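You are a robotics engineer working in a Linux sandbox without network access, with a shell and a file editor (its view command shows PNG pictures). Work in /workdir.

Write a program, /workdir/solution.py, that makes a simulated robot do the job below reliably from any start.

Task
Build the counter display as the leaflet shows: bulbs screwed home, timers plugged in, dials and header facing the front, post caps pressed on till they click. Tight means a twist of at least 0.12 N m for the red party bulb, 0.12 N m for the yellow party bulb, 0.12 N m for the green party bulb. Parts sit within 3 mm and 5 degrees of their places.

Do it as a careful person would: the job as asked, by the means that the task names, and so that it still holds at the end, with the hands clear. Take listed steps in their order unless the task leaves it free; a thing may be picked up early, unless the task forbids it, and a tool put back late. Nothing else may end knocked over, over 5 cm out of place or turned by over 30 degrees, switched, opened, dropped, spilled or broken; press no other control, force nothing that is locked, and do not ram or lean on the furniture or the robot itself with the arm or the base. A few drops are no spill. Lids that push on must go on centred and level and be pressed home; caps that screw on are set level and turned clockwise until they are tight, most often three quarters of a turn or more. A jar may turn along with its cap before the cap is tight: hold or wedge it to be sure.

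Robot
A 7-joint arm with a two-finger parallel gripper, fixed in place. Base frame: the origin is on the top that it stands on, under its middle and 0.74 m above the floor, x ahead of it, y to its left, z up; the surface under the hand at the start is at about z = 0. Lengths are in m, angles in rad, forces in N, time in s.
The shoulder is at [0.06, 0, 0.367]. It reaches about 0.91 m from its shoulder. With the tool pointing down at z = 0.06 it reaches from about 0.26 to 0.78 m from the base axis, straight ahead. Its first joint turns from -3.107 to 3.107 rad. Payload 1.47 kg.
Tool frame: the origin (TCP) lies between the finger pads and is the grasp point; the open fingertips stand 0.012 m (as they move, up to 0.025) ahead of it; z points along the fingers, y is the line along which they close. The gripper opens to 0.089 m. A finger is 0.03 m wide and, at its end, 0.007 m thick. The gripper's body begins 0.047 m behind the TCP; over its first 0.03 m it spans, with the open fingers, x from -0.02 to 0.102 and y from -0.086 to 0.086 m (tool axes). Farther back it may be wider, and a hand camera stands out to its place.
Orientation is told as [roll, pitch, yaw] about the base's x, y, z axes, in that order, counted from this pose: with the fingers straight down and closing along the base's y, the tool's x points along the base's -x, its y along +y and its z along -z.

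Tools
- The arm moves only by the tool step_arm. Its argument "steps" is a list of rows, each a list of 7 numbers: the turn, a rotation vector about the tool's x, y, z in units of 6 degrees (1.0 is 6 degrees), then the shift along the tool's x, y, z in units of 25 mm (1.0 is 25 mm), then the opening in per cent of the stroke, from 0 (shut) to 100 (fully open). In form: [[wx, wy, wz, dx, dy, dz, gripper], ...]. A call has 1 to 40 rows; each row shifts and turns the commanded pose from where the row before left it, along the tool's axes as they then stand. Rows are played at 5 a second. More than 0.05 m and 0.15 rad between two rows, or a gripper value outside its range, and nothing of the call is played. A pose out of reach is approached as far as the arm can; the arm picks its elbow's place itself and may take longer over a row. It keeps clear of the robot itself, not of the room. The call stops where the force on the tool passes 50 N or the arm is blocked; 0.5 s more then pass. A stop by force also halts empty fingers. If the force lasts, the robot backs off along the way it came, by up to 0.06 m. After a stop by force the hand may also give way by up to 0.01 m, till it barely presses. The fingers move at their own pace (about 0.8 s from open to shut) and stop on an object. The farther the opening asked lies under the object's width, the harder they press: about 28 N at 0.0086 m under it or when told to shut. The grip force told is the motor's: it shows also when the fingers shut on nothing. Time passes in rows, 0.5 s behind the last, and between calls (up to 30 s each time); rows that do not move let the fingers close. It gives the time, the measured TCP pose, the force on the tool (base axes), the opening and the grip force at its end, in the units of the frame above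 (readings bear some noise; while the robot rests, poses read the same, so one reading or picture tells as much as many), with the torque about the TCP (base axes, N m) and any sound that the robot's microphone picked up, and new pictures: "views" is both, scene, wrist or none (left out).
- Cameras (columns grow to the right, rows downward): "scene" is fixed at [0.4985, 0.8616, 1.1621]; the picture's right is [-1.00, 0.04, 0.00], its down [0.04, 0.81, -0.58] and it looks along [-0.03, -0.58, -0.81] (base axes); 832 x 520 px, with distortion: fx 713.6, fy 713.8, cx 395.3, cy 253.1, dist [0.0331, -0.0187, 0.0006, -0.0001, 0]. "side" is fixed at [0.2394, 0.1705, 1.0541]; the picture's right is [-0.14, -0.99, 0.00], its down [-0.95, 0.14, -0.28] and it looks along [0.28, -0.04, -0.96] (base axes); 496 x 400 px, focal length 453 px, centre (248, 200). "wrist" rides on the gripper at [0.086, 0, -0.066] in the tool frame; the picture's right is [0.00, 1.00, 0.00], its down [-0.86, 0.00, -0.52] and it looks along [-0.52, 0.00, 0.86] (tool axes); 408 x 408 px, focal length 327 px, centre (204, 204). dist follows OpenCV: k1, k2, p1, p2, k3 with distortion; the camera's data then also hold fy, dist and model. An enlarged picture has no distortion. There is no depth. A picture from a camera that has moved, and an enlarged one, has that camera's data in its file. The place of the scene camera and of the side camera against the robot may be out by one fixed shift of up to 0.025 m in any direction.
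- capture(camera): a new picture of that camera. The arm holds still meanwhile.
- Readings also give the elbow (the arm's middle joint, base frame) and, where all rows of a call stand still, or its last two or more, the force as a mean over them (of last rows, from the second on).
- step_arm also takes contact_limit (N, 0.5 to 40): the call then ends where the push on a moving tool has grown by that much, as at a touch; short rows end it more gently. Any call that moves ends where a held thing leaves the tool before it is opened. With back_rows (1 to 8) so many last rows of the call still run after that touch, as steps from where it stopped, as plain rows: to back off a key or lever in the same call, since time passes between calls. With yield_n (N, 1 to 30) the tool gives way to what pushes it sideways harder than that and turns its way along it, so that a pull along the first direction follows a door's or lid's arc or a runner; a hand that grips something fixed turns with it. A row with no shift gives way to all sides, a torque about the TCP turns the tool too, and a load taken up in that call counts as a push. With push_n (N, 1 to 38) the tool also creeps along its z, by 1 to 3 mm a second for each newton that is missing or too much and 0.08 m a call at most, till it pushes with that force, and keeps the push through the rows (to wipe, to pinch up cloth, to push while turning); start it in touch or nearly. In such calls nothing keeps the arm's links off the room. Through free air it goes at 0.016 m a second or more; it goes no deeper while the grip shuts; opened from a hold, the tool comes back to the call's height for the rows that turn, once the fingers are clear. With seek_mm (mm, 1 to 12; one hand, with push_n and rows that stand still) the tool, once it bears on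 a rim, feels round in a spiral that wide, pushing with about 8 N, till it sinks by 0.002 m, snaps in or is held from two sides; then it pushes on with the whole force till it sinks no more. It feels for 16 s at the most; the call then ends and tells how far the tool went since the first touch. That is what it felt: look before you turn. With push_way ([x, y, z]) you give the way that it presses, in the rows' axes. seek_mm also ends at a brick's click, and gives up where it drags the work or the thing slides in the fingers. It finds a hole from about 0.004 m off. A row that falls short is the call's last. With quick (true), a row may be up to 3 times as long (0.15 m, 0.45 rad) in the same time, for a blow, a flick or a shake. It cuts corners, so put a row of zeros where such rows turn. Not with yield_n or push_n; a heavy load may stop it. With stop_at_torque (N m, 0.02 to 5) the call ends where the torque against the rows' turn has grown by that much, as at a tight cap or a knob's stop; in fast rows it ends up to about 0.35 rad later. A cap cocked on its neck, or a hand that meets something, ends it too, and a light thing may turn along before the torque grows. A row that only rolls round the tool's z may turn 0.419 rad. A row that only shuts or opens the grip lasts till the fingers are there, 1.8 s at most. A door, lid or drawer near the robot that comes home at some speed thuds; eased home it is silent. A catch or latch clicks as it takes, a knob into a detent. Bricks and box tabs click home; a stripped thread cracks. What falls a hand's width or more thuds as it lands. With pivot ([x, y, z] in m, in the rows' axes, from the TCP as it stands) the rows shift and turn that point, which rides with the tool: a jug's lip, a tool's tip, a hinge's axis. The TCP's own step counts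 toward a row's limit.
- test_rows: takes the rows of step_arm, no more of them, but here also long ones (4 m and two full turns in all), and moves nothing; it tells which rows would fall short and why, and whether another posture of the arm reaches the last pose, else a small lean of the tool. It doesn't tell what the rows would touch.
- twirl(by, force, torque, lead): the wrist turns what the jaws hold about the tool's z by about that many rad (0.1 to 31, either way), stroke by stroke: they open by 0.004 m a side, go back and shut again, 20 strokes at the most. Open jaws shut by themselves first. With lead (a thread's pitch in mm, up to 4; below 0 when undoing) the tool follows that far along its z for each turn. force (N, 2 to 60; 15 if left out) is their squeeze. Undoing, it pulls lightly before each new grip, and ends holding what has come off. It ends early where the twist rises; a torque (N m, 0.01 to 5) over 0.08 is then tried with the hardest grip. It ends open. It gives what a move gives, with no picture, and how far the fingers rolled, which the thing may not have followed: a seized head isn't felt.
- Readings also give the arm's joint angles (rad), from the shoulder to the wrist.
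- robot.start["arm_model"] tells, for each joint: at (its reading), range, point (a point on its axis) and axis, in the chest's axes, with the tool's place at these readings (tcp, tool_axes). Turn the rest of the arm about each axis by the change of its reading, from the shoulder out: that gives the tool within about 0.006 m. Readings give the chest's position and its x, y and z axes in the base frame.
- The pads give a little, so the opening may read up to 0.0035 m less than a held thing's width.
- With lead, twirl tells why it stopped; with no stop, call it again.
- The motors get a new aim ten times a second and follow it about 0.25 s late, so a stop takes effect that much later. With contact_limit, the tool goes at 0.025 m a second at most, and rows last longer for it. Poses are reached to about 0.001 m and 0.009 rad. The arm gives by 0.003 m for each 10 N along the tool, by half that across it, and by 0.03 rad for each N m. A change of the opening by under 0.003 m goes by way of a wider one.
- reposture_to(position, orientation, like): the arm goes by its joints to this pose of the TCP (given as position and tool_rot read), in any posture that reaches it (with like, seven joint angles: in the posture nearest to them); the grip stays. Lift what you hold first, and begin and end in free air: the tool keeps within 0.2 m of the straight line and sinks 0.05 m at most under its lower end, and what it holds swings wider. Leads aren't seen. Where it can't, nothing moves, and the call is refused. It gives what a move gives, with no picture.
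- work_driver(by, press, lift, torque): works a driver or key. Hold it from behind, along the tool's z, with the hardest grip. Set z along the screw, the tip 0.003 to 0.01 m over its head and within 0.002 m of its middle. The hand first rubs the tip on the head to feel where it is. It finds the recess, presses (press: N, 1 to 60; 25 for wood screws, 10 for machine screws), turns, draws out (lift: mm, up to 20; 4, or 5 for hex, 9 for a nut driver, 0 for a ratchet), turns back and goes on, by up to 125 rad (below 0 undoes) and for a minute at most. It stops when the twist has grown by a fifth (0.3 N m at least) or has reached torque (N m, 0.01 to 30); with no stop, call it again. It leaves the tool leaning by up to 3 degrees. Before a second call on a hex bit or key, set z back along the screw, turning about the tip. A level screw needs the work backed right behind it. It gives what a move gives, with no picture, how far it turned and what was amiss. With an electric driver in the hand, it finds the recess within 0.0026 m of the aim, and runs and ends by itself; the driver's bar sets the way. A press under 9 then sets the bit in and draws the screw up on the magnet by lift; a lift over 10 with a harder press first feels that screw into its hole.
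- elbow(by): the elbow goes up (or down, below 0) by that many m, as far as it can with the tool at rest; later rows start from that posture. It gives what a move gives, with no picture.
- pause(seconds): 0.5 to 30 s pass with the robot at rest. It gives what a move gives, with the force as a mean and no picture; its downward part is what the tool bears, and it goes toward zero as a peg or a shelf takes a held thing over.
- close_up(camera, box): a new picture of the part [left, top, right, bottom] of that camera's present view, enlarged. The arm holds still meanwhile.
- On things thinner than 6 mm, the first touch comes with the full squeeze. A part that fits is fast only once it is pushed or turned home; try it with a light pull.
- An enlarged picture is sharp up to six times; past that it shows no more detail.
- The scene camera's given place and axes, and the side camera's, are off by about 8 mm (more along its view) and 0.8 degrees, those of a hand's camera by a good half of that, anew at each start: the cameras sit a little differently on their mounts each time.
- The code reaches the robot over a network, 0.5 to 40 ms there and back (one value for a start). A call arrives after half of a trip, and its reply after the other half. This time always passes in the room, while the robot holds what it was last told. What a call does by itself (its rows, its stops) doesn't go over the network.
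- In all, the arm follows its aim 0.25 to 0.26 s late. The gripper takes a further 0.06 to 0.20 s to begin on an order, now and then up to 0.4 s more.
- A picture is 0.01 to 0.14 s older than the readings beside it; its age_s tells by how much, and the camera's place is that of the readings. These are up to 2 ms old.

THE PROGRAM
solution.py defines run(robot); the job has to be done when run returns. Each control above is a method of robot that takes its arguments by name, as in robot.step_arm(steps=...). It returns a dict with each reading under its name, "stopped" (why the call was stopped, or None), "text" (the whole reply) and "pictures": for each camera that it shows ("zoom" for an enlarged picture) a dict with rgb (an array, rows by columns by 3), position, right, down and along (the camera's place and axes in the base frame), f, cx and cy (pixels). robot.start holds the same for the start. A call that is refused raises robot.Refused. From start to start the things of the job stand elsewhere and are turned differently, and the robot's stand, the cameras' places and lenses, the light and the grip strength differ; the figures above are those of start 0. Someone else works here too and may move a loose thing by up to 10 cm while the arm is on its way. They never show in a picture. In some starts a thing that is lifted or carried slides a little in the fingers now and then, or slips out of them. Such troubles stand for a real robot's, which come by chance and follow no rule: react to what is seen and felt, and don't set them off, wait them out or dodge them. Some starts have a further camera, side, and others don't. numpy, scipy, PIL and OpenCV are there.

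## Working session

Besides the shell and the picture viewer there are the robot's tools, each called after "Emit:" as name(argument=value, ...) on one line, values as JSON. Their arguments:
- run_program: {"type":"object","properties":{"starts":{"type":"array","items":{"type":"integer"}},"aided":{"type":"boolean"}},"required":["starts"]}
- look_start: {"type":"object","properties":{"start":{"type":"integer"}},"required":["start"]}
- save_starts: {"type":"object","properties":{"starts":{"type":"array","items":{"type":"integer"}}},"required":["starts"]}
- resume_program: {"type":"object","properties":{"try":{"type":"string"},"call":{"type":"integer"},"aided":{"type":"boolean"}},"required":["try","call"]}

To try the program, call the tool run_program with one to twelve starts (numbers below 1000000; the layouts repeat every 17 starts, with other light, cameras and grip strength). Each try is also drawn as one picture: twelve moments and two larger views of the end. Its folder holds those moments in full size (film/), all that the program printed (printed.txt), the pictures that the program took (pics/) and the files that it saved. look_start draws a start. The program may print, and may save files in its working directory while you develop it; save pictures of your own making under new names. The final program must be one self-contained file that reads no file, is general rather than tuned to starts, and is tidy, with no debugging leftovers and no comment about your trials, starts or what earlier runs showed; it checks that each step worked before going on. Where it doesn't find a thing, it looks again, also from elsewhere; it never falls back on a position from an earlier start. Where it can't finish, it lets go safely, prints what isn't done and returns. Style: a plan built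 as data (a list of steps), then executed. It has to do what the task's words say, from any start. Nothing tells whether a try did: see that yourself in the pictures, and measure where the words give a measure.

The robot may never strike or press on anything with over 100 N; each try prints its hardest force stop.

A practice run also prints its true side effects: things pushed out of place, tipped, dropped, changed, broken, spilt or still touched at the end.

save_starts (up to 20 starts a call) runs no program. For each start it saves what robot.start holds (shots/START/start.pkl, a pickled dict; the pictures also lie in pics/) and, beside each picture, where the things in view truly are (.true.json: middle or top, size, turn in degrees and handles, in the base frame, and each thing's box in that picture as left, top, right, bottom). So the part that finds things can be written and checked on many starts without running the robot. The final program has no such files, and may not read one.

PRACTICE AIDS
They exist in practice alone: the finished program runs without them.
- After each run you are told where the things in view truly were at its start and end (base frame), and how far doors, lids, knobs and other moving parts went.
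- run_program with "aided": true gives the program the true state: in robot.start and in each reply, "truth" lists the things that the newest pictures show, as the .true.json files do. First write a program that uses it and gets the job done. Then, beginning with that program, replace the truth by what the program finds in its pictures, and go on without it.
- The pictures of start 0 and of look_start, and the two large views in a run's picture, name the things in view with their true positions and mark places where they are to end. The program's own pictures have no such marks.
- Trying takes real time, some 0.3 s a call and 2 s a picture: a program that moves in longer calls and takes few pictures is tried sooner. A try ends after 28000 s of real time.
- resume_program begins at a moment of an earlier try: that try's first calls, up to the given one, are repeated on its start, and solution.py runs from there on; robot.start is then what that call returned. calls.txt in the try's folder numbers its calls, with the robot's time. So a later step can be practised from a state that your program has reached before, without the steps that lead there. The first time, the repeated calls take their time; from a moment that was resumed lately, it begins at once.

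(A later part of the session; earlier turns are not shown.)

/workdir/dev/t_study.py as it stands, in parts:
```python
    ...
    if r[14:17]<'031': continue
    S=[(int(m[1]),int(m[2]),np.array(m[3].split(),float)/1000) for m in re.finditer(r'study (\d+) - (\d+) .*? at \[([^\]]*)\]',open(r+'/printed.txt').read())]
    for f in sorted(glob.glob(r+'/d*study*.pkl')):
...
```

```bash
cd /workdir; cat dev/src/70_eyes.py
```

```text
# ---------------------------------------------------------------- looking with the hand camera

CLOSING_IN = (0.003, 0.002, 0.0012, 0.0007, 0.0005)


def is_sound(result, support=0.5):
    return result.support > support and result.count >= 20


def settle(views, kind, guess, slide):
    """The pose of a part that lies near the guess and in the same way, and the fit."""
    pivot, play, along = guess @ pose(kind.anchor), kind.play, 0.01
    if tilt_of(guess) > 0.3:
        pivot, play = pose(pivot[:3, 3]), (1e-4, 1e-4, 1e-4, 0.2)
    elif isinstance(kind, Card) and abs(unit(apply(inv(pivot), views[0].pose[:3, 3]))[1]) < 0.25:
        along = 0.0002
    return fit_pose(views, kind.outline, guess, (along, 0.01, play[0]), play[1:], CLOSING_IN, slide, pivot)


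def recognise(views, kind, guesses, refine, trust=1.15):
    """Refines the guesses, trusting the later ones less; gives the best pose and its fit, or None."""
    best, least = None, 0
    for found, result in map(refine, guesses):
        if is_sound(result) and result.merit > least and all(kind.faces_right(view, found) for view in views):
            best, least = (found, result), trust * result.merit
    return best


def likeness(view, kind, T, reach):
    """A quick measure of how well the part shows within reach of T."""
    seen = inv(view.pose) @ T
    shape = kind.outline(inv(seen)[:3, 3])[::2]
    shape = shape[view.sees(apply(T, shape[:, :3]))]
    if len(shape) < 10:
        return -1
    scale = view.focal[0] / apply(seen, kind.anchor)[2]
    return best_shift(view, shape, *edge_pixels(view, shape, seen), reach * scale, 8)[1] * len(shape) ** 0.3


def peaks(view, kind, marks):
    """The middles of the patches in which the marks of a part crowd, the densest first."""
    scale = view.focal[0] / norm(view.on_level(view.centre, 0.04) - view.pose[:3, 3])
    marks = cv2.GaussianBlur(marks, (0, 0), kind.blur * scale)
    span = scale * norm(np.ptp(kind.balls[:, :3], axis=0))
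    pixels = np.stack(np.meshgrid(*map(np.arange, view.size)), -1)
    for _ in range(12):
        top = np.unravel_index(marks.argmax(), marks.shape)
        if marks[top] < 0.04:
            return
        near = norm(pixels - pixels[top], axis=2) < max(0.8 * span, 2 * kind.blur * scale)
        labels = cv2.connectedComponents((near & (marks > 0.4 * marks[top])).astype(np.uint8))[1]
        patch = labels == labels[top]
        yield pixels[patch].mean(0)
        marks[cv2.GaussianBlur(patch.astype(np.float32), (0, 0), kind.blur * scale) > 0.05] = 0


class Sieve:
    """Finds the poses of a part that some views suggest, by rating a great many at once."""
    WAYS, SIGHTS, CHANCE = 16, unit(np.random.default_rng(0).normal(size=(300, 3))), np.random.default_rng(1)

    def __init__(self, kind, views, weights):
        self.kind, self.views = kind, views
        shapes = [kind.outline(kind.anchor + 0.25 * sight) for sight in self.SIGHTS]
        self.sizes = np.array([len(shape) for shape in shapes]) ** 0.3
        shapes = np.array([shape[np.linspace(0, len(shape) - 1, 40).astype(int)] for shape in shapes], np.float32)
        self.points = shapes[..., :3] - kind.anchor.astype(np.float32)
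        planes = np.cross(self.points - 0.25 * self.SIGHTS[:, None], shapes[..., 3:6])
        self.tangents = shapes[..., 3:6] * np.sign((planes * shapes[..., 6:9]).sum(-1, keepdims=True), dtype=np.float32)
        mixes, sorts = np.unique(shapes[..., 9:].reshape(-1, 4), axis=0, return_inverse=True)
        self.layers = self.WAYS * sorts.reshape(shapes.shape[:2])
        self.traces = [np.dstack([self.trace(view, mix[:3], mix[3]) for mix in mixes]) * weight[..., None]
                       for view, weight in zip(views, weights)]

    def trace(self, view, mix, either):
        """For each pixel and each outward direction: how clearly an edge of that sort shows."""
        rgb = cv2.GaussianBlur(view.rgb, (0, 0), 1.0)
        down, right = np.gradient(rgb @ mix) / (12 + rgb.mean(-1))
        angles = np.linspace(0, 2 * np.pi, self.WAYS, endpoint=False, dtype=np.float32)
        fall = -right[..., None] * np.cos(angles) - down[..., None] * np.sin(angles)
        aslant = np.abs(np.roll(fall, self.WAYS // 4, axis=2))
        return np.sqrt(ramp((np.abs(fall) if either else fall) - 1.5 * aslant, 0.004, 0.06))

    @staticmethod
    def spread(trace, reach):
        """Lets each edge count within a reach, in pixels, but only as far as it stands out from its surroundings."""
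        size = int(2 * reach) | 1
        near = cv2.blur(cv2.dilate(trace, np.ones((size, size))), (size, size))
        return near - cv2.blur(near, (6 * size, 6 * size))

    def rate(self, maps, rotations, places):
        """How well the part shows in each of these rotations, with its anchor at these places."""
        scores = 0
        for view, layers in zip(self.views, maps):
            sights = (np.einsum('ni,nij->nj', view.pose[:3, 3] - places, rotations) @ self.SIGHTS.T).argmax(1)
            turned = (rotations.transpose(0, 2, 1) @ view.pose[:3, :3]).astype(np.float32)
            points = self.points[sights] @ turned + apply(inv(view.pose), places)[:, None].astype(np.float32)
            (x, y, z), (u, v, w) = np.moveaxis(points, 2, 0), np.moveaxis(self.tangents[sights] @ turned, 2, 0)
            ways = np.rint(np.arctan2(z * u - x * w, y * w - z * v) * (self.WAYS / 2 / np.pi)).astype(int) % self.WAYS
            column, row = (np.clip(across / z * float(focal) + float(middle) + 0.5, 0, size - 1).astype(int)
                           for across, focal, middle, size in zip((x, y), view.focal, view.centre, view.size))
            scores = scores + layers[row, column, self.layers[sights] + ways].mean(1) * self.sizes[sights]
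        return scores

    def scatter(self, centre, level, count):
        """Random poses round a point: a quarter rest on the level, the rest are turned any way, on it or above."""
        kind, chance = self.kind, self.CHANCE
        rests = np.array([rest[:3, :3] for _, rest in kind.rests])[chance.integers(len(kind.rests), size=count)]
        rests = Rotation.from_rotvec(chance.uniform(0, 2 * np.pi, (count, 1)) * Z).as_matrix() @ rests
        leaning = np.arange(count) % 4 > 0
        rotations = np.where(leaning[:, None, None], Rotation.random(count, chance).as_matrix(), rests)
        heights = np.max([np.abs(rotations[:, 2]) @ half + rounding - rotations[:, 2] @ (B[:3, 3] - kind.anchor)
                          for B, half, rounding in kind.blocks], axis=0)
        return rotations, np.c_[centre[:2] + 1.3 * kind.blur * chance.normal(size=(count, 2)),
                                level + heights + leaning * chance.uniform(0, 0.04, count)]

    def guesses(self, centre, level):
        """The likeliest poses round a point; ever fewer of them climb on ever sharper maps."""
        kind, chance = self.kind, self.CHANCE
        rotations, places = self.scatter(centre, level, 150000)
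        lever = np.ptp(kind.balls[:, :3], axis=0).max() / 2 + 0.01
        for tolerance, count, rounds in ((0.004, 1500, 60), (0.002, 250, 120), (0.001, 60, 160)):
            maps = [self.spread(trace, tolerance * view.focal[0] / norm(centre - view.pose[:3, 3]))
                    for view, trace in zip(self.views, self.traces)]
            scores = np.concatenate([self.rate(maps, rotations[i:i + 2000], places[i:i + 2000])
                                     for i in range(0, len(places), 2000)])
            best = np.argsort(-scores)[:count]
            rotations, places, scores = rotations[best], places[best], scores[best]
            for _ in range(rounds):
                turn, shift = chance.normal(size=(2, count, 3)) * tolerance * chance.uniform(0.2, 2, (count, 1))
                turned, shifted = Rotation.from_rotvec(turn / lever).as_matrix() @ rotations, places + shift
                rating = self.rate(maps, turned, shifted)
                better = rating > scores
                rotations[better], places[better], scores[better] = turned[better], shifted[better], rating[better]
        found = []
        for i in np.argsort(-scores):
            T = pose(places[i], Rotation.from_matrix(rotations[i]).as_rotvec()) @ pose(-kind.anchor)
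            if not any(is_near(kind.nearest(T, other), other, 0.005, 12 * DEG) for other in found):
                found.append(T)
        return found[:5]


def make_out(views, kind, guesses):
    """The pose near one of the guesses that the views bear out best, and the fit; or None."""
    def refine(guess):
        return fit_pose(views, kind.outline, guess, 0.01, 0.2, CLOSING_IN, pivot=guess @ pose(kind.anchor))

    best, _ = max(map(refine, guesses), key=lambda pair: pair[1].merit)
    return recognise(views, kind, best @ np.array(kind.lookalike), refine, 1.0)


class Eyes:
    """Finds the kit and its parts, and sees how a part lies in the hand."""

    def __init__(self, cell):
        self.cell, self.arm = cell, cell.arm
        self.mount, self.balance = np.eye(4), 1.0
        self.blemishes = []

    def view(self, box=None):
        view = View(self.arm.picture(box), self.mount, self.balance)
        view.fingers = moved(self.arm.tool, finger_blocks(self.arm.gap))
        if self.cell.held:
            self.cell.held.pose = self.arm.tool @ self.cell.hold
        return view

    def focus(self, view, part=None):
        """Sets what may hide a part, or else the plinth, in this view."""
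        cell = self.cell
        view.screens = view.fingers + cell.part_blocks(part)
        if part:
            view.screens += moved(cell.kit, PLINTH) + moved(cell.board, BOARD[1:])
        return view

    def viewpoints(self, point, distance, sides, slant, part, margin):
        """The few best poses of the tool for a view of a point."""
        cell = self.cell
        aim = apply(CAMERA_IN_TOOL, distance * unit(np.array((0, -0.08, 1))))
        ways = np.array(list(itertools.product(np.arange(12) * 30 * DEG, np.array((-20, -5, 10, 25)) * DEG)))
        poses = np.array([hand_pose(point, *way) @ pose(-aim) for way in ways])
        costs = cell.rate(poses[:, None], self.arm.balls(), cell.blocks(), margin)
        costs += 2 * np.abs(27 * DEG - ways[:, 1] - slant)
        if sides is not None:
            costs += 1.5 * np.abs(wrap(ways[:, :1] - sides)).min(1)
        if part:
            spots = apply(part.pose, part.kind.balls[:, :3])
            costs += [3 * screened(eye, spots, cell.blocks(part)).mean() for eye in (poses @ CAMERA_IN_TOOL)[:, :3, 3]]
        return [poses[i] for i in np.argsort(costs)[:4] if np.isfinite(costs[i])]

    def look_at(self, point, distance, sides=None, slant=20 * DEG, part=None, margin=0.015):
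        """A view of a point, if it can be had from that distance, one of those azimuths and at that slant."""
        for farther in (0, 0.06, 0.13, 0.22):
            for goal in self.viewpoints(point, distance + farther, sides, slant, part, margin):
                try:
                    self.cell.travel(goal)
                    return self.view()
                except Lost:
                    raise
                except Trouble:
                    continue
        raise Trouble('there is no place to look from')

    def glance(self):
        """The kit's rough pose from the fixed cameras; the arm makes way for them if it has to."""
        arm = self.arm
        cameras = [name for name in ('scene', 'side') if name in arm.robot.start['pictures']]
        for swing in (0, 0.9, -0.9, 0.01):
            if swing:
                self.cell.travel(hand_pose((0.06 + 0.33 * np.cos(swing), 0.33 * np.sin(swing), 0.42), swing))
            for name in cameras + ['wrist']:
                kit = find_plinth(View(arm.robot.capture(camera=name)['pictures'][name]))
                if kit is not None:
                    yield kit

    def survey(self, homes):
        """Finds the kit, measures the hand camera's mount on the plinth, and looks where the parts are."""
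        cell = self.cell
        for kit in self.glance():
            self.lay_out(kit, homes)
            first = self.look_at(apply(kit, 0.05 * Z), 0.38, slant=10 * DEG, margin=0.06)
            kit = find_plinth(first)
            if kit is not None:
                break
        else:
            raise Trouble('the plinth is not to be seen')
        self.lay_out(kit, homes)
        self.balance = white_balance(first, kit)
        views, heading = [first], azimuth(kit[:, 0])
        for at, distance, side, slant in (((0.27, 0.07, 0.05), 0.34, 180, 15), ((0.13, 0, 0.06), 0.17, 90, 30),
                                          ((0, -0.01, 0.06), 0.19, 200, 30), ((-0.13, 0, 0.06), 0.17, 0, 30),
                                          ((-0.27, 0.07, 0.08), 0.36, 0, 20)):
            views.append(self.look_at(apply(cell.kit, at), distance, heading + side * DEG, slant * DEG, margin=0.03))
            self.align(views)
        if self.align(views).support < 0.5:
            raise Trouble('the pictures of the plinth do not agree')
        self.lay_out(cell.kit, homes)
        overviews = [views[1] if apply(inv(cell.kit), part.place)[0] > 0 else views[-1] for part in cell.parts]
        for part, view in zip(cell.parts, overviews):
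            self.track(part, view)
        for part, view in zip(cell.parts, overviews):
            if not part.seen:
                self.search(part, view)
        if all(part.seen for part in cell.parts):
            self.blemishes = [(view, cv2.dilate(self.marks(view), np.ones((5, 5)))) for view in views[:2] + views[-1:]]

    def lay_out(self, kit, homes):
        self.cell.kit = self.cell.board = kit
        self.cell.parts = [Part(kind, kit @ home) for kind, home in homes]

    def align(self, views):
        """Refines the kit's pose and the camera's mount on all views so far."""
        for view in views:
            self.focus(view)
        self.cell.kit, self.mount, result = calibrate(
            views, self.cell.kit, self.mount, (0.01, 0.01, 1e-5, 1e-5, 1e-5, 0.03), (0.005,) * 3 + (0.012,) * 3, 0.012)
        for view in views:
            view.pose = view.given @ self.mount
        return result

    def check_plinth(self, view):
        """Follows the plinth if it has shifted a little; False if it is not where it was."""
        kit, result = fit_pose([self.focus(view)], plinth_outline, self.cell.kit, (0.002, 0.002, 1e-6),
                               (1e-6, 1e-6, 0.003), (0.003, 0.0015, 0.0008, 0.0005))
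        if result.support > 0.5 and result.count > 40:
            self.cell.move_kit(kit)
        return result.support > 0.5 or result.tried < 40

    def refind_plinth(self):
        cell = self.cell
        for side in np.arange(3) * 120 * DEG:
            view = self.focus(self.look_at(apply(cell.kit, 0.05 * Z), 0.34, side, 10 * DEG, margin=0.04))
            fits = [fit_pose([view], plinth_outline, guess, (0.01, 0.01, 1e-6), (1e-6, 1e-6, 0.05),
                             (0.005, 0.003, 0.002, 0.001, 0.0006), 0.02) for guess in [cell.kit] + plinth_guesses(view)]
            kit, result = max(fits, key=lambda pair: pair[1].merit)
            if result.support > 0.55 and result.count > 40:
                return cell.move_kit(kit)
        raise Trouble('the plinth is not to be seen')

    def track(self, part, view):
        """Whether a view shows the part about where it was; its pose is then brought up to date."""
        kind, views = part.kind, [self.focus(view, part)]
        guesses = kind.bedded(part.pose, self.cell.level(part.place)) @ np.array(kind.doubts)
        found = recognise(views, kind, guesses, lambda guess: settle(views, kind, guess, 0.008))
        part.seen = (bool(found) and is_sound(found[1], 0.65 if tilt_of(found[0]) < 0.3 else 0.55)
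                     and self.is_possible(part, found[0]))
        if part.seen:
            part.pose = found[0]
        return part.seen

    def unclaimed(self, view, part=None):
        """A picture of how likely a stray part is to show at each pixel, given the known things."""
        cell, eye = self.cell, view.pose[:3, 3]
        pixels = np.stack(np.meshgrid(np.arange(1, view.size[0], 3), np.arange(1, view.size[1], 3)), -1)
        points = view.on_level(pixels, -0.003).reshape(-1, 3)

        def shadow(blocks, operation=cv2.MORPH_DILATE):
            mask = screened(eye, points, blocks).reshape(pixels.shape[:2])
            return cv2.morphologyEx(mask.astype(np.uint8), operation, np.ones((4, 4)))

        known = shadow(view.fingers + STAND + moved(cell.board, BACKDROP[:2]) + cell.part_blocks(part))
        if not (part and part.kind.colour):
            known |= shadow(moved(cell.kit, FITTINGS + ROSES) + moved(cell.board, BOARD[1:] + LABEL))
            for B, half, _ in moved(cell.kit, PLINTH[-1:]) + moved(cell.board, BOARD[:1]):
                known |= shadow([(B, half, 0)], cv2.MORPH_GRADIENT)
                known |= shadow([(raised(B, half[2]), half * (1, 1, 0.01), 0)], cv2.MORPH_GRADIENT)
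            for earlier, blemishes in self.blemishes:
                known |= earlier.look_up(blemishes, view.on_level(pixels, BOARD_TOP)) > 0.3
        return cv2.resize((1 - known) * (0.3 + 0.7 * shadow(moved(cell.board, BOARD[:1]))), tuple(view.size))

    def marks(self, view, part=None):
        """A picture of what hints at a stray part: its colour, or else the edges of something grey."""
        if part and part.kind.colour:
            return part.kind.colour.paint(view.rgb) * self.unclaimed(view, part)
        light = np.log(view.rgb.mean(-1) + 15)
        sharp, soft = (np.hypot(*np.gradient(cv2.GaussianBlur(light, (0, 0), size))) for size in (1.0, 4.0))
        grey = cv2.dilate(ramp(view.rgb.min(-1) / (view.rgb.max(-1) + 10), 0.6, 0.7), np.ones((5, 5)))
        return ramp(sharp - soft, 0.005, 0.015) * grey * self.unclaimed(view, part)

    def study(self, part, centre):
        """Looks from several sides at what lies near a point; True if that is the part, whose pose is then known.

        A cap that lies on its side gets a further look, at one end, to tell its mouth from its top.
        """
        kind, views, pixels = part.kind, [], []
        for side in (0, 120 * DEG, 240 * DEG):
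            aim = np.r_[centre[:2], max(centre[2], kind.anchor[2])]
            view = self.focus(self.look_at(aim, 0.19 + kind.anchor[2], side, 30 * DEG), part)
            pixel = next((pixel for pixel in peaks(view, kind, self.marks(view, part))
                          if norm(view.on_level(pixel, centre[2]) - centre) < 0.04 + kind.anchor[2]), None)
            if pixel is not None:
                views, pixels = views + [view], pixels + [pixel]
                centre = meeting(views, pixels, centre)
            if not views:
                return False
            if len(views) > 1 and self.identify(part, views, centre):
                if isinstance(kind, Cap) and abs(part.pose[2, 2]) < 0.6:
                    ends = azimuth(part.pose[:, 2]) + np.array((0, np.pi))
                    views.append(self.focus(self.look_at(part.place, 0.16, ends, 50 * DEG, part), part))
                    self.identify(part, views, part.place)
                return True
        return False

    def identify(self, part, views, centre):
        """Whether some views, each of which may be a little off, show the part near a point.

        It is only taken to lean if that fits clearly better and there is something to lean on.
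        """
        kind = part.kind
        sieve = Sieve(kind, views, [np.float32(0.4 + 0.6 * (self.unclaimed(view, part) > 0.15)) for view in views])
        found = make_out(views, kind, sieve.guesses(centre, self.cell.level(centre)))
        if found:
            level = self.cell.level(apply(found[0], kind.anchor))
            resting = settle(views, kind, kind.bedded(found[0], level, 4), 0.002)
            propped = room(found[0][None], kind.balls, self.cell.props(part, level))[0] < 0.008
            T, result = resting if resting[1].merit > (0.85 if propped else 0.6) * found[1].merit else found
            result.count = max(result.count, sum(fit_pose([view], kind.outline, T, 0.001, 1e-4, CLOSING_IN[2:])[1].count
                                                 for view in views))
            if is_sound(result, 0.8 if len(views) < 3 else 0.59) and self.is_possible(part, T):
                part.pose, part.seen = kind.bedded(nearest(T, kind.twins, part.pose), level), True
        return part.seen

    def is_possible(self, part, T):
        """Whether a part can be at this pose: near the board, not sunk into anything, and not in another's place."""
        cell, place, balls = self.cell, apply(T, part.kind.anchor), part.kind.balls
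        solids = [TABLE] + moved(cell.kit, PLINTH[-1:]) + moved(cell.board, BOARD[:1])
        return (cell.is_near_board(place) and room(T[None], balls, solids)[0] > -0.007
                and all(norm(place - other.place) > 0.012 for other in cell.parts if other.seen and other is not part))

    def spot(self, part, view, tried):
        """Studies the places in a view that hint at a part, but for those already tried; True if it is found."""
        for pixel in itertools.islice(peaks(view, part.kind, self.marks(view, part)), 3):
            point = view.on_level(pixel, 0.035)
            if self.cell.is_near_board(point) and all(norm(point - other) > 0.03 for other in tried):
                tried.append(point)
                if self.study(part, point):
                    return True
        return False

    def search(self, part, view=None):
        """Looks for a part: in the given view, from round where it was, and then all over the board."""
        cell, tried, part.seen = self.cell, [], False
        near = np.r_[part.place[:2], 0.04]
        stations = sorted((apply(cell.board, (x, y, 0.04)) for y in (0.1, -0.15) for x in (-0.35, 0, 0.35)),
                          key=lambda point: norm(point - near))
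        for i, point in enumerate([None] * bool(view) + [near] * 2 + stations):
            with contextlib.suppress(Trouble):
                if point is not None:
                    cell.open_to(STROKE)
                    view = self.look_at(point, 0.28 + part.kind.anchor[2] if point is near else 0.38, 2.2 * i, 15 * DEG)
                if self.track(part, view) or self.spot(part, view, tried):
                    return

    def retrace(self, part, haunts):
        """Looks whether a part that left the fingers right over one of its haunts has dropped into it."""
        fallen = raised(part.pose, self.cell.level(part.place) - part.pose[2, 3])
        for T in haunts:
            if norm((T - fallen)[:2, 3]) < 0.02:
                part.pose = T
                self.cell.open_to(STROKE)
                if self.track(part, self.look_at(part.place, 0.2 + part.kind.anchor[2], slant=40 * DEG, part=part)):
                    return
        part.pose = fallen

    def face(self, part):
        """Looks at the face of a standing card, since its edge does not show where it is along its length."""
        if tilt_of(part.pose) > 0.3:
            return
        kind, believed = part.kind, part.pose
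        view = self.look_at(part.place, 0.16 + 2.5 * kind.anchor[2], azimuth(believed[:, 0]) + FACES, 40 * DEG, part)
        if not self.track(part, view):
            part.pose = max((believed @ pose(share * kind.HALF * X) for share in np.linspace(-1, 1, 25)),
                            key=lambda T: likeness(view, kind, T, 0.006))
        if not (part.seen or self.track(part, view)):
            part.pose = believed
            self.search(part, view)

    def review(self, point):
        """Looks whether the loose parts round a point are still where they were."""
        self.cell.open_to(STROKE)
        view = self.look_at(point, 0.3)
        near = [part for part in self.cell.parts if not part.fitted and norm(part.place - point) < 0.13]
        for part in [part for part in near if not self.track(part, view)]:
            self.search(part, view)

    def check_hold(self, view, rolls):
        """Measures how the part lies between the pads, where it can slide down and turn."""
        cell, part, tool = self.cell, self.cell.held, self.arm.tool
        kind, seen, view = part.kind, inv(self.arm.camera @ self.mount), self.focus(view, part)
        plumb = pose(0.012 * Z, np.arctan2(-tool[2, 0], -tool[2, 2]) * Y)
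        free = (0.002 * kind.sway, 0.0002, 0.003, 0.001 + 0.2 * max(rolls), kind.sway / 8, 0.001)

        def shifted(hold, values):
            return plumb @ nudge(values) @ inv(plumb) @ hold

        def measure(views, hold, reaches, slide=0.0):
            result = fit([(self.focus(each, part), kind.outline, lambda values: seen @ shifted(hold, values))
                          for each in views], free, reaches, slide)
            return shifted(hold, result.values), result

        def rating(pair):
            change = inv(plumb) @ pair[0] @ inv(cell.hold) @ plumb
            across, _, down = change[:3, 3]
            doubt = 25 * (abs(across) + max(-down, 0)) + 4 * abs(down) + 0.5 * norm(turn_of(change))
            return pair[1].merit * pair[1].support * (1 - doubt)

        swings = np.linspace(-kind.sway, kind.sway, 17)
        trials = [shifted(cell.hold, (0, 0, slide, roll, swing, 0))
                  for roll in rolls for slide in (0, 0.006, 0.012, 0.018) for swing in swings]
        trials.sort(key=lambda trial: -likeness(view, kind, tool @ trial, 0.004))
        fits = ([measure([view], cell.hold, (0.0012, 0.0012, 0.0007))]
                + [measure([view], trial, (0.002, 0.0012, 0.0007), 0.004) for trial in trials[:8]])
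        hold, result = max(fits, key=rating)
        if is_sound(result):
            points = apply(tool @ hold, kind.outline(inv(seen @ hold)[:3, 3])[:, :3])
            points = points[view.sees(points)]
            rows = view.project(points)[:, 1]
            views = [view, self.view(view.box_around(points[rows < rows.min() + 60], 25))]
            trials = [trial for trial, _ in fits] + [shifted(trial, (0, 0, 0, 0, swing / 7, 0))
                                                     for trial in (cell.hold, hold) for swing in swings[1::2]]
            closer, result = max((measure(views, trial, (0.001, 0.0006, 0.0004)) for trial in trials), key=rating)
            cell.carry(part, closer if is_sound(result, 0.4) else hold)

    def shows_home(self, part, goal, views):
        """Whether the views show a part at its goal, to within 3 mm and 5 degrees.  Once fitted, it cannot turn."""
        kind, views = part.kind, [self.focus(view, part) for view in views]
        goal = nearest(goal, kind.alike + kind.twins, part.pose)
        guesses = [goal] if part.fitted else nearest(goal, kind.misfits, part.pose) @ np.array(kind.misfits)
        found = recognise(views, kind, guesses, lambda guess: fit_pose(
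            views, kind.outline, guess, (0.0001, 0.0001, 0.006), kind.wobble, (0.004, *CLOSING_IN)))
        part.seen = bool(found)
        if part.seen:
            part.pose = found[0]
        return part.seen and misplacement(kind, part.pose, goal) < 1

    def inspect(self, part, goal):
        """Looks, from several sides if need be, whether a part is at its goal."""
        kind, views = part.kind, []
        for sides in kind.sights:
            distance = 0.13 + 2 * kind.anchor[2] * (1 + 0.7 * bool(views))
            part.seen = True
            views.append(self.look_at(apply(goal, kind.anchor), distance, azimuth(goal[:, 0]) + sides, 45 * DEG, part))
            if self.shows_home(part, goal, views):
                return True
        return False


def misplacement(kind, T, goal):
    """How far a part is from its place, as a share of what is allowed.  It cannot lie deeper than its seat."""
    x, y, z = apply(T, kind.anchor) - apply(goal, kind.anchor)
    return max(norm((x, y, max(z, 0))) / 0.003, apart(T, goal)[1] / (5 * DEG))
```

```bash
cd /workdir; ls runs | sed 's/_start.*//' | uniq -c | awk '{printf "%s:%s ", $2, $1}'; echo; grep -H "has left the fingers" runs/*/printed.txt | grep -v "^runs/05[2]\|^runs/04[46789]" | sed 's/\/printed.txt//; s/runs\///; s/: the part has left.*//' | cut -c1-90 | awk -F: '{print $1, $NF}' | tr '\n' ';' | cut -c1-6000
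```

```text
002:1 003:2 004:1 005:1 006:1 007:1 008:1 009:1 010:4 011:1 012:1 013:1 014:1 015:1 016:1 017:4 019:2 020:4 021:2 022:6 023:6 024:1 025:1 026:6 029:6 030:4 031:8 032:1 033:8 034:8 035:1 036:2 037:12 038:1 039:1 040:1 041:1 042:12 043:12 044:1 045:12 046:6 047:1 048:1 049:1 050:12 051:12 052:12 
020_start14 slot in the yellow ticket;020_start2 plug in the left timer;022_start0 screw in the green bulb;022_start0 plug in the left timer;022_start0 plug in the right timer;022_start14 stand up the left post;022_start14 stand up the right post;022_start14 press on the left cap;022_start14 press on the right cap;022_start2 screw in the green bulb;022_start2 plug in the left timer;022_start2 plug in the right timer;022_start3 slot in the red ticket;022_start3 slot in the yellow ticket;022_start3 slot in the yellow ticket;022_start3 slot in the yellow ticket;022_start3 slot in the green ticket;022_start6 stand up the left post;022_start6 stand up the right post;022_start6 press on the left cap;022_start6 press on the right cap;022_start7 slot in the red ticket;022_start7 slot in the yellow ticket;022_start7 slot in the yellow ticket;022_start7 slot in the green ticket;022_start7 slot in the green ticket;023_start19 plug in the left timer;023_start19 plug in the left timer;029_start48 slot in the yellow ticket;029_start48 slot in the yellow ticket;031_start61 stand up the left post;031_start64 stand up the right post;031_start64 press on the right cap;031_start64 press on the right cap;031_start66 plug in the left timer;031_start66 press on the right cap;033_start70 stand up the right post;033_start70 press on the right cap;033_start82 slot in the green ticket;034_start116 slot in the red ticket;034_start116 slot in the yellow ticket;034_start116 slot in the green ticket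;034_start116 slot in the green ticket;034_start86 slot in the red ticket;034_start86 slot in the yellow ticket;034_start86 slot in the green ticket;034_start87 plug in the left timer;034_start87 plug in the right timer;034_start88 slot in the red ticket;034_start88 slot in the yellow ticket;034_start88 slot in the green ticket;034_start89 slot in the red ticket;034_start89 slot in the yellow ticket;034_start89 slot in the green ticket;034_start91 screw in the green bulb;034_start91 plug in the left timer;034_start91 plug in the right timer;034_start92 stand up the left post;034_start92 stand up the right post;034_start92 press on the left cap;034_start92 press on the right cap;034_start99 stand up the left post;034_start99 stand up the right post;034_start99 press on the left cap;034_start99 press on the right cap;037_start107 stand up the right post;037_start108 stand up the right post;037_start133 slot in the red ticket;042_start144 slot in the red ticket;043_start160 press on the right cap;043_start163 slot in the yellow ticket;043_start163 stand up the right post;043_start170 plug in the left timer;043_start170 plug in the left timer;043_start170 stand up the right post;050_start202 press on the right cap;050_start203 stand up the right post;050_start203 press on the left cap;050_start206 stand up the right post;050_start207 plug in the left timer;050_start207 slot in the yellow ticket;050_start207 slot in the yellow ticket;050_start208 stand up the right post;050_start208 stand up the right post;050_start211 slide in the header;051_start207 press on the left cap;051_start212 stand up the right post;051_start217 slot in the red ticket;051_start217 stand up the left post;
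```

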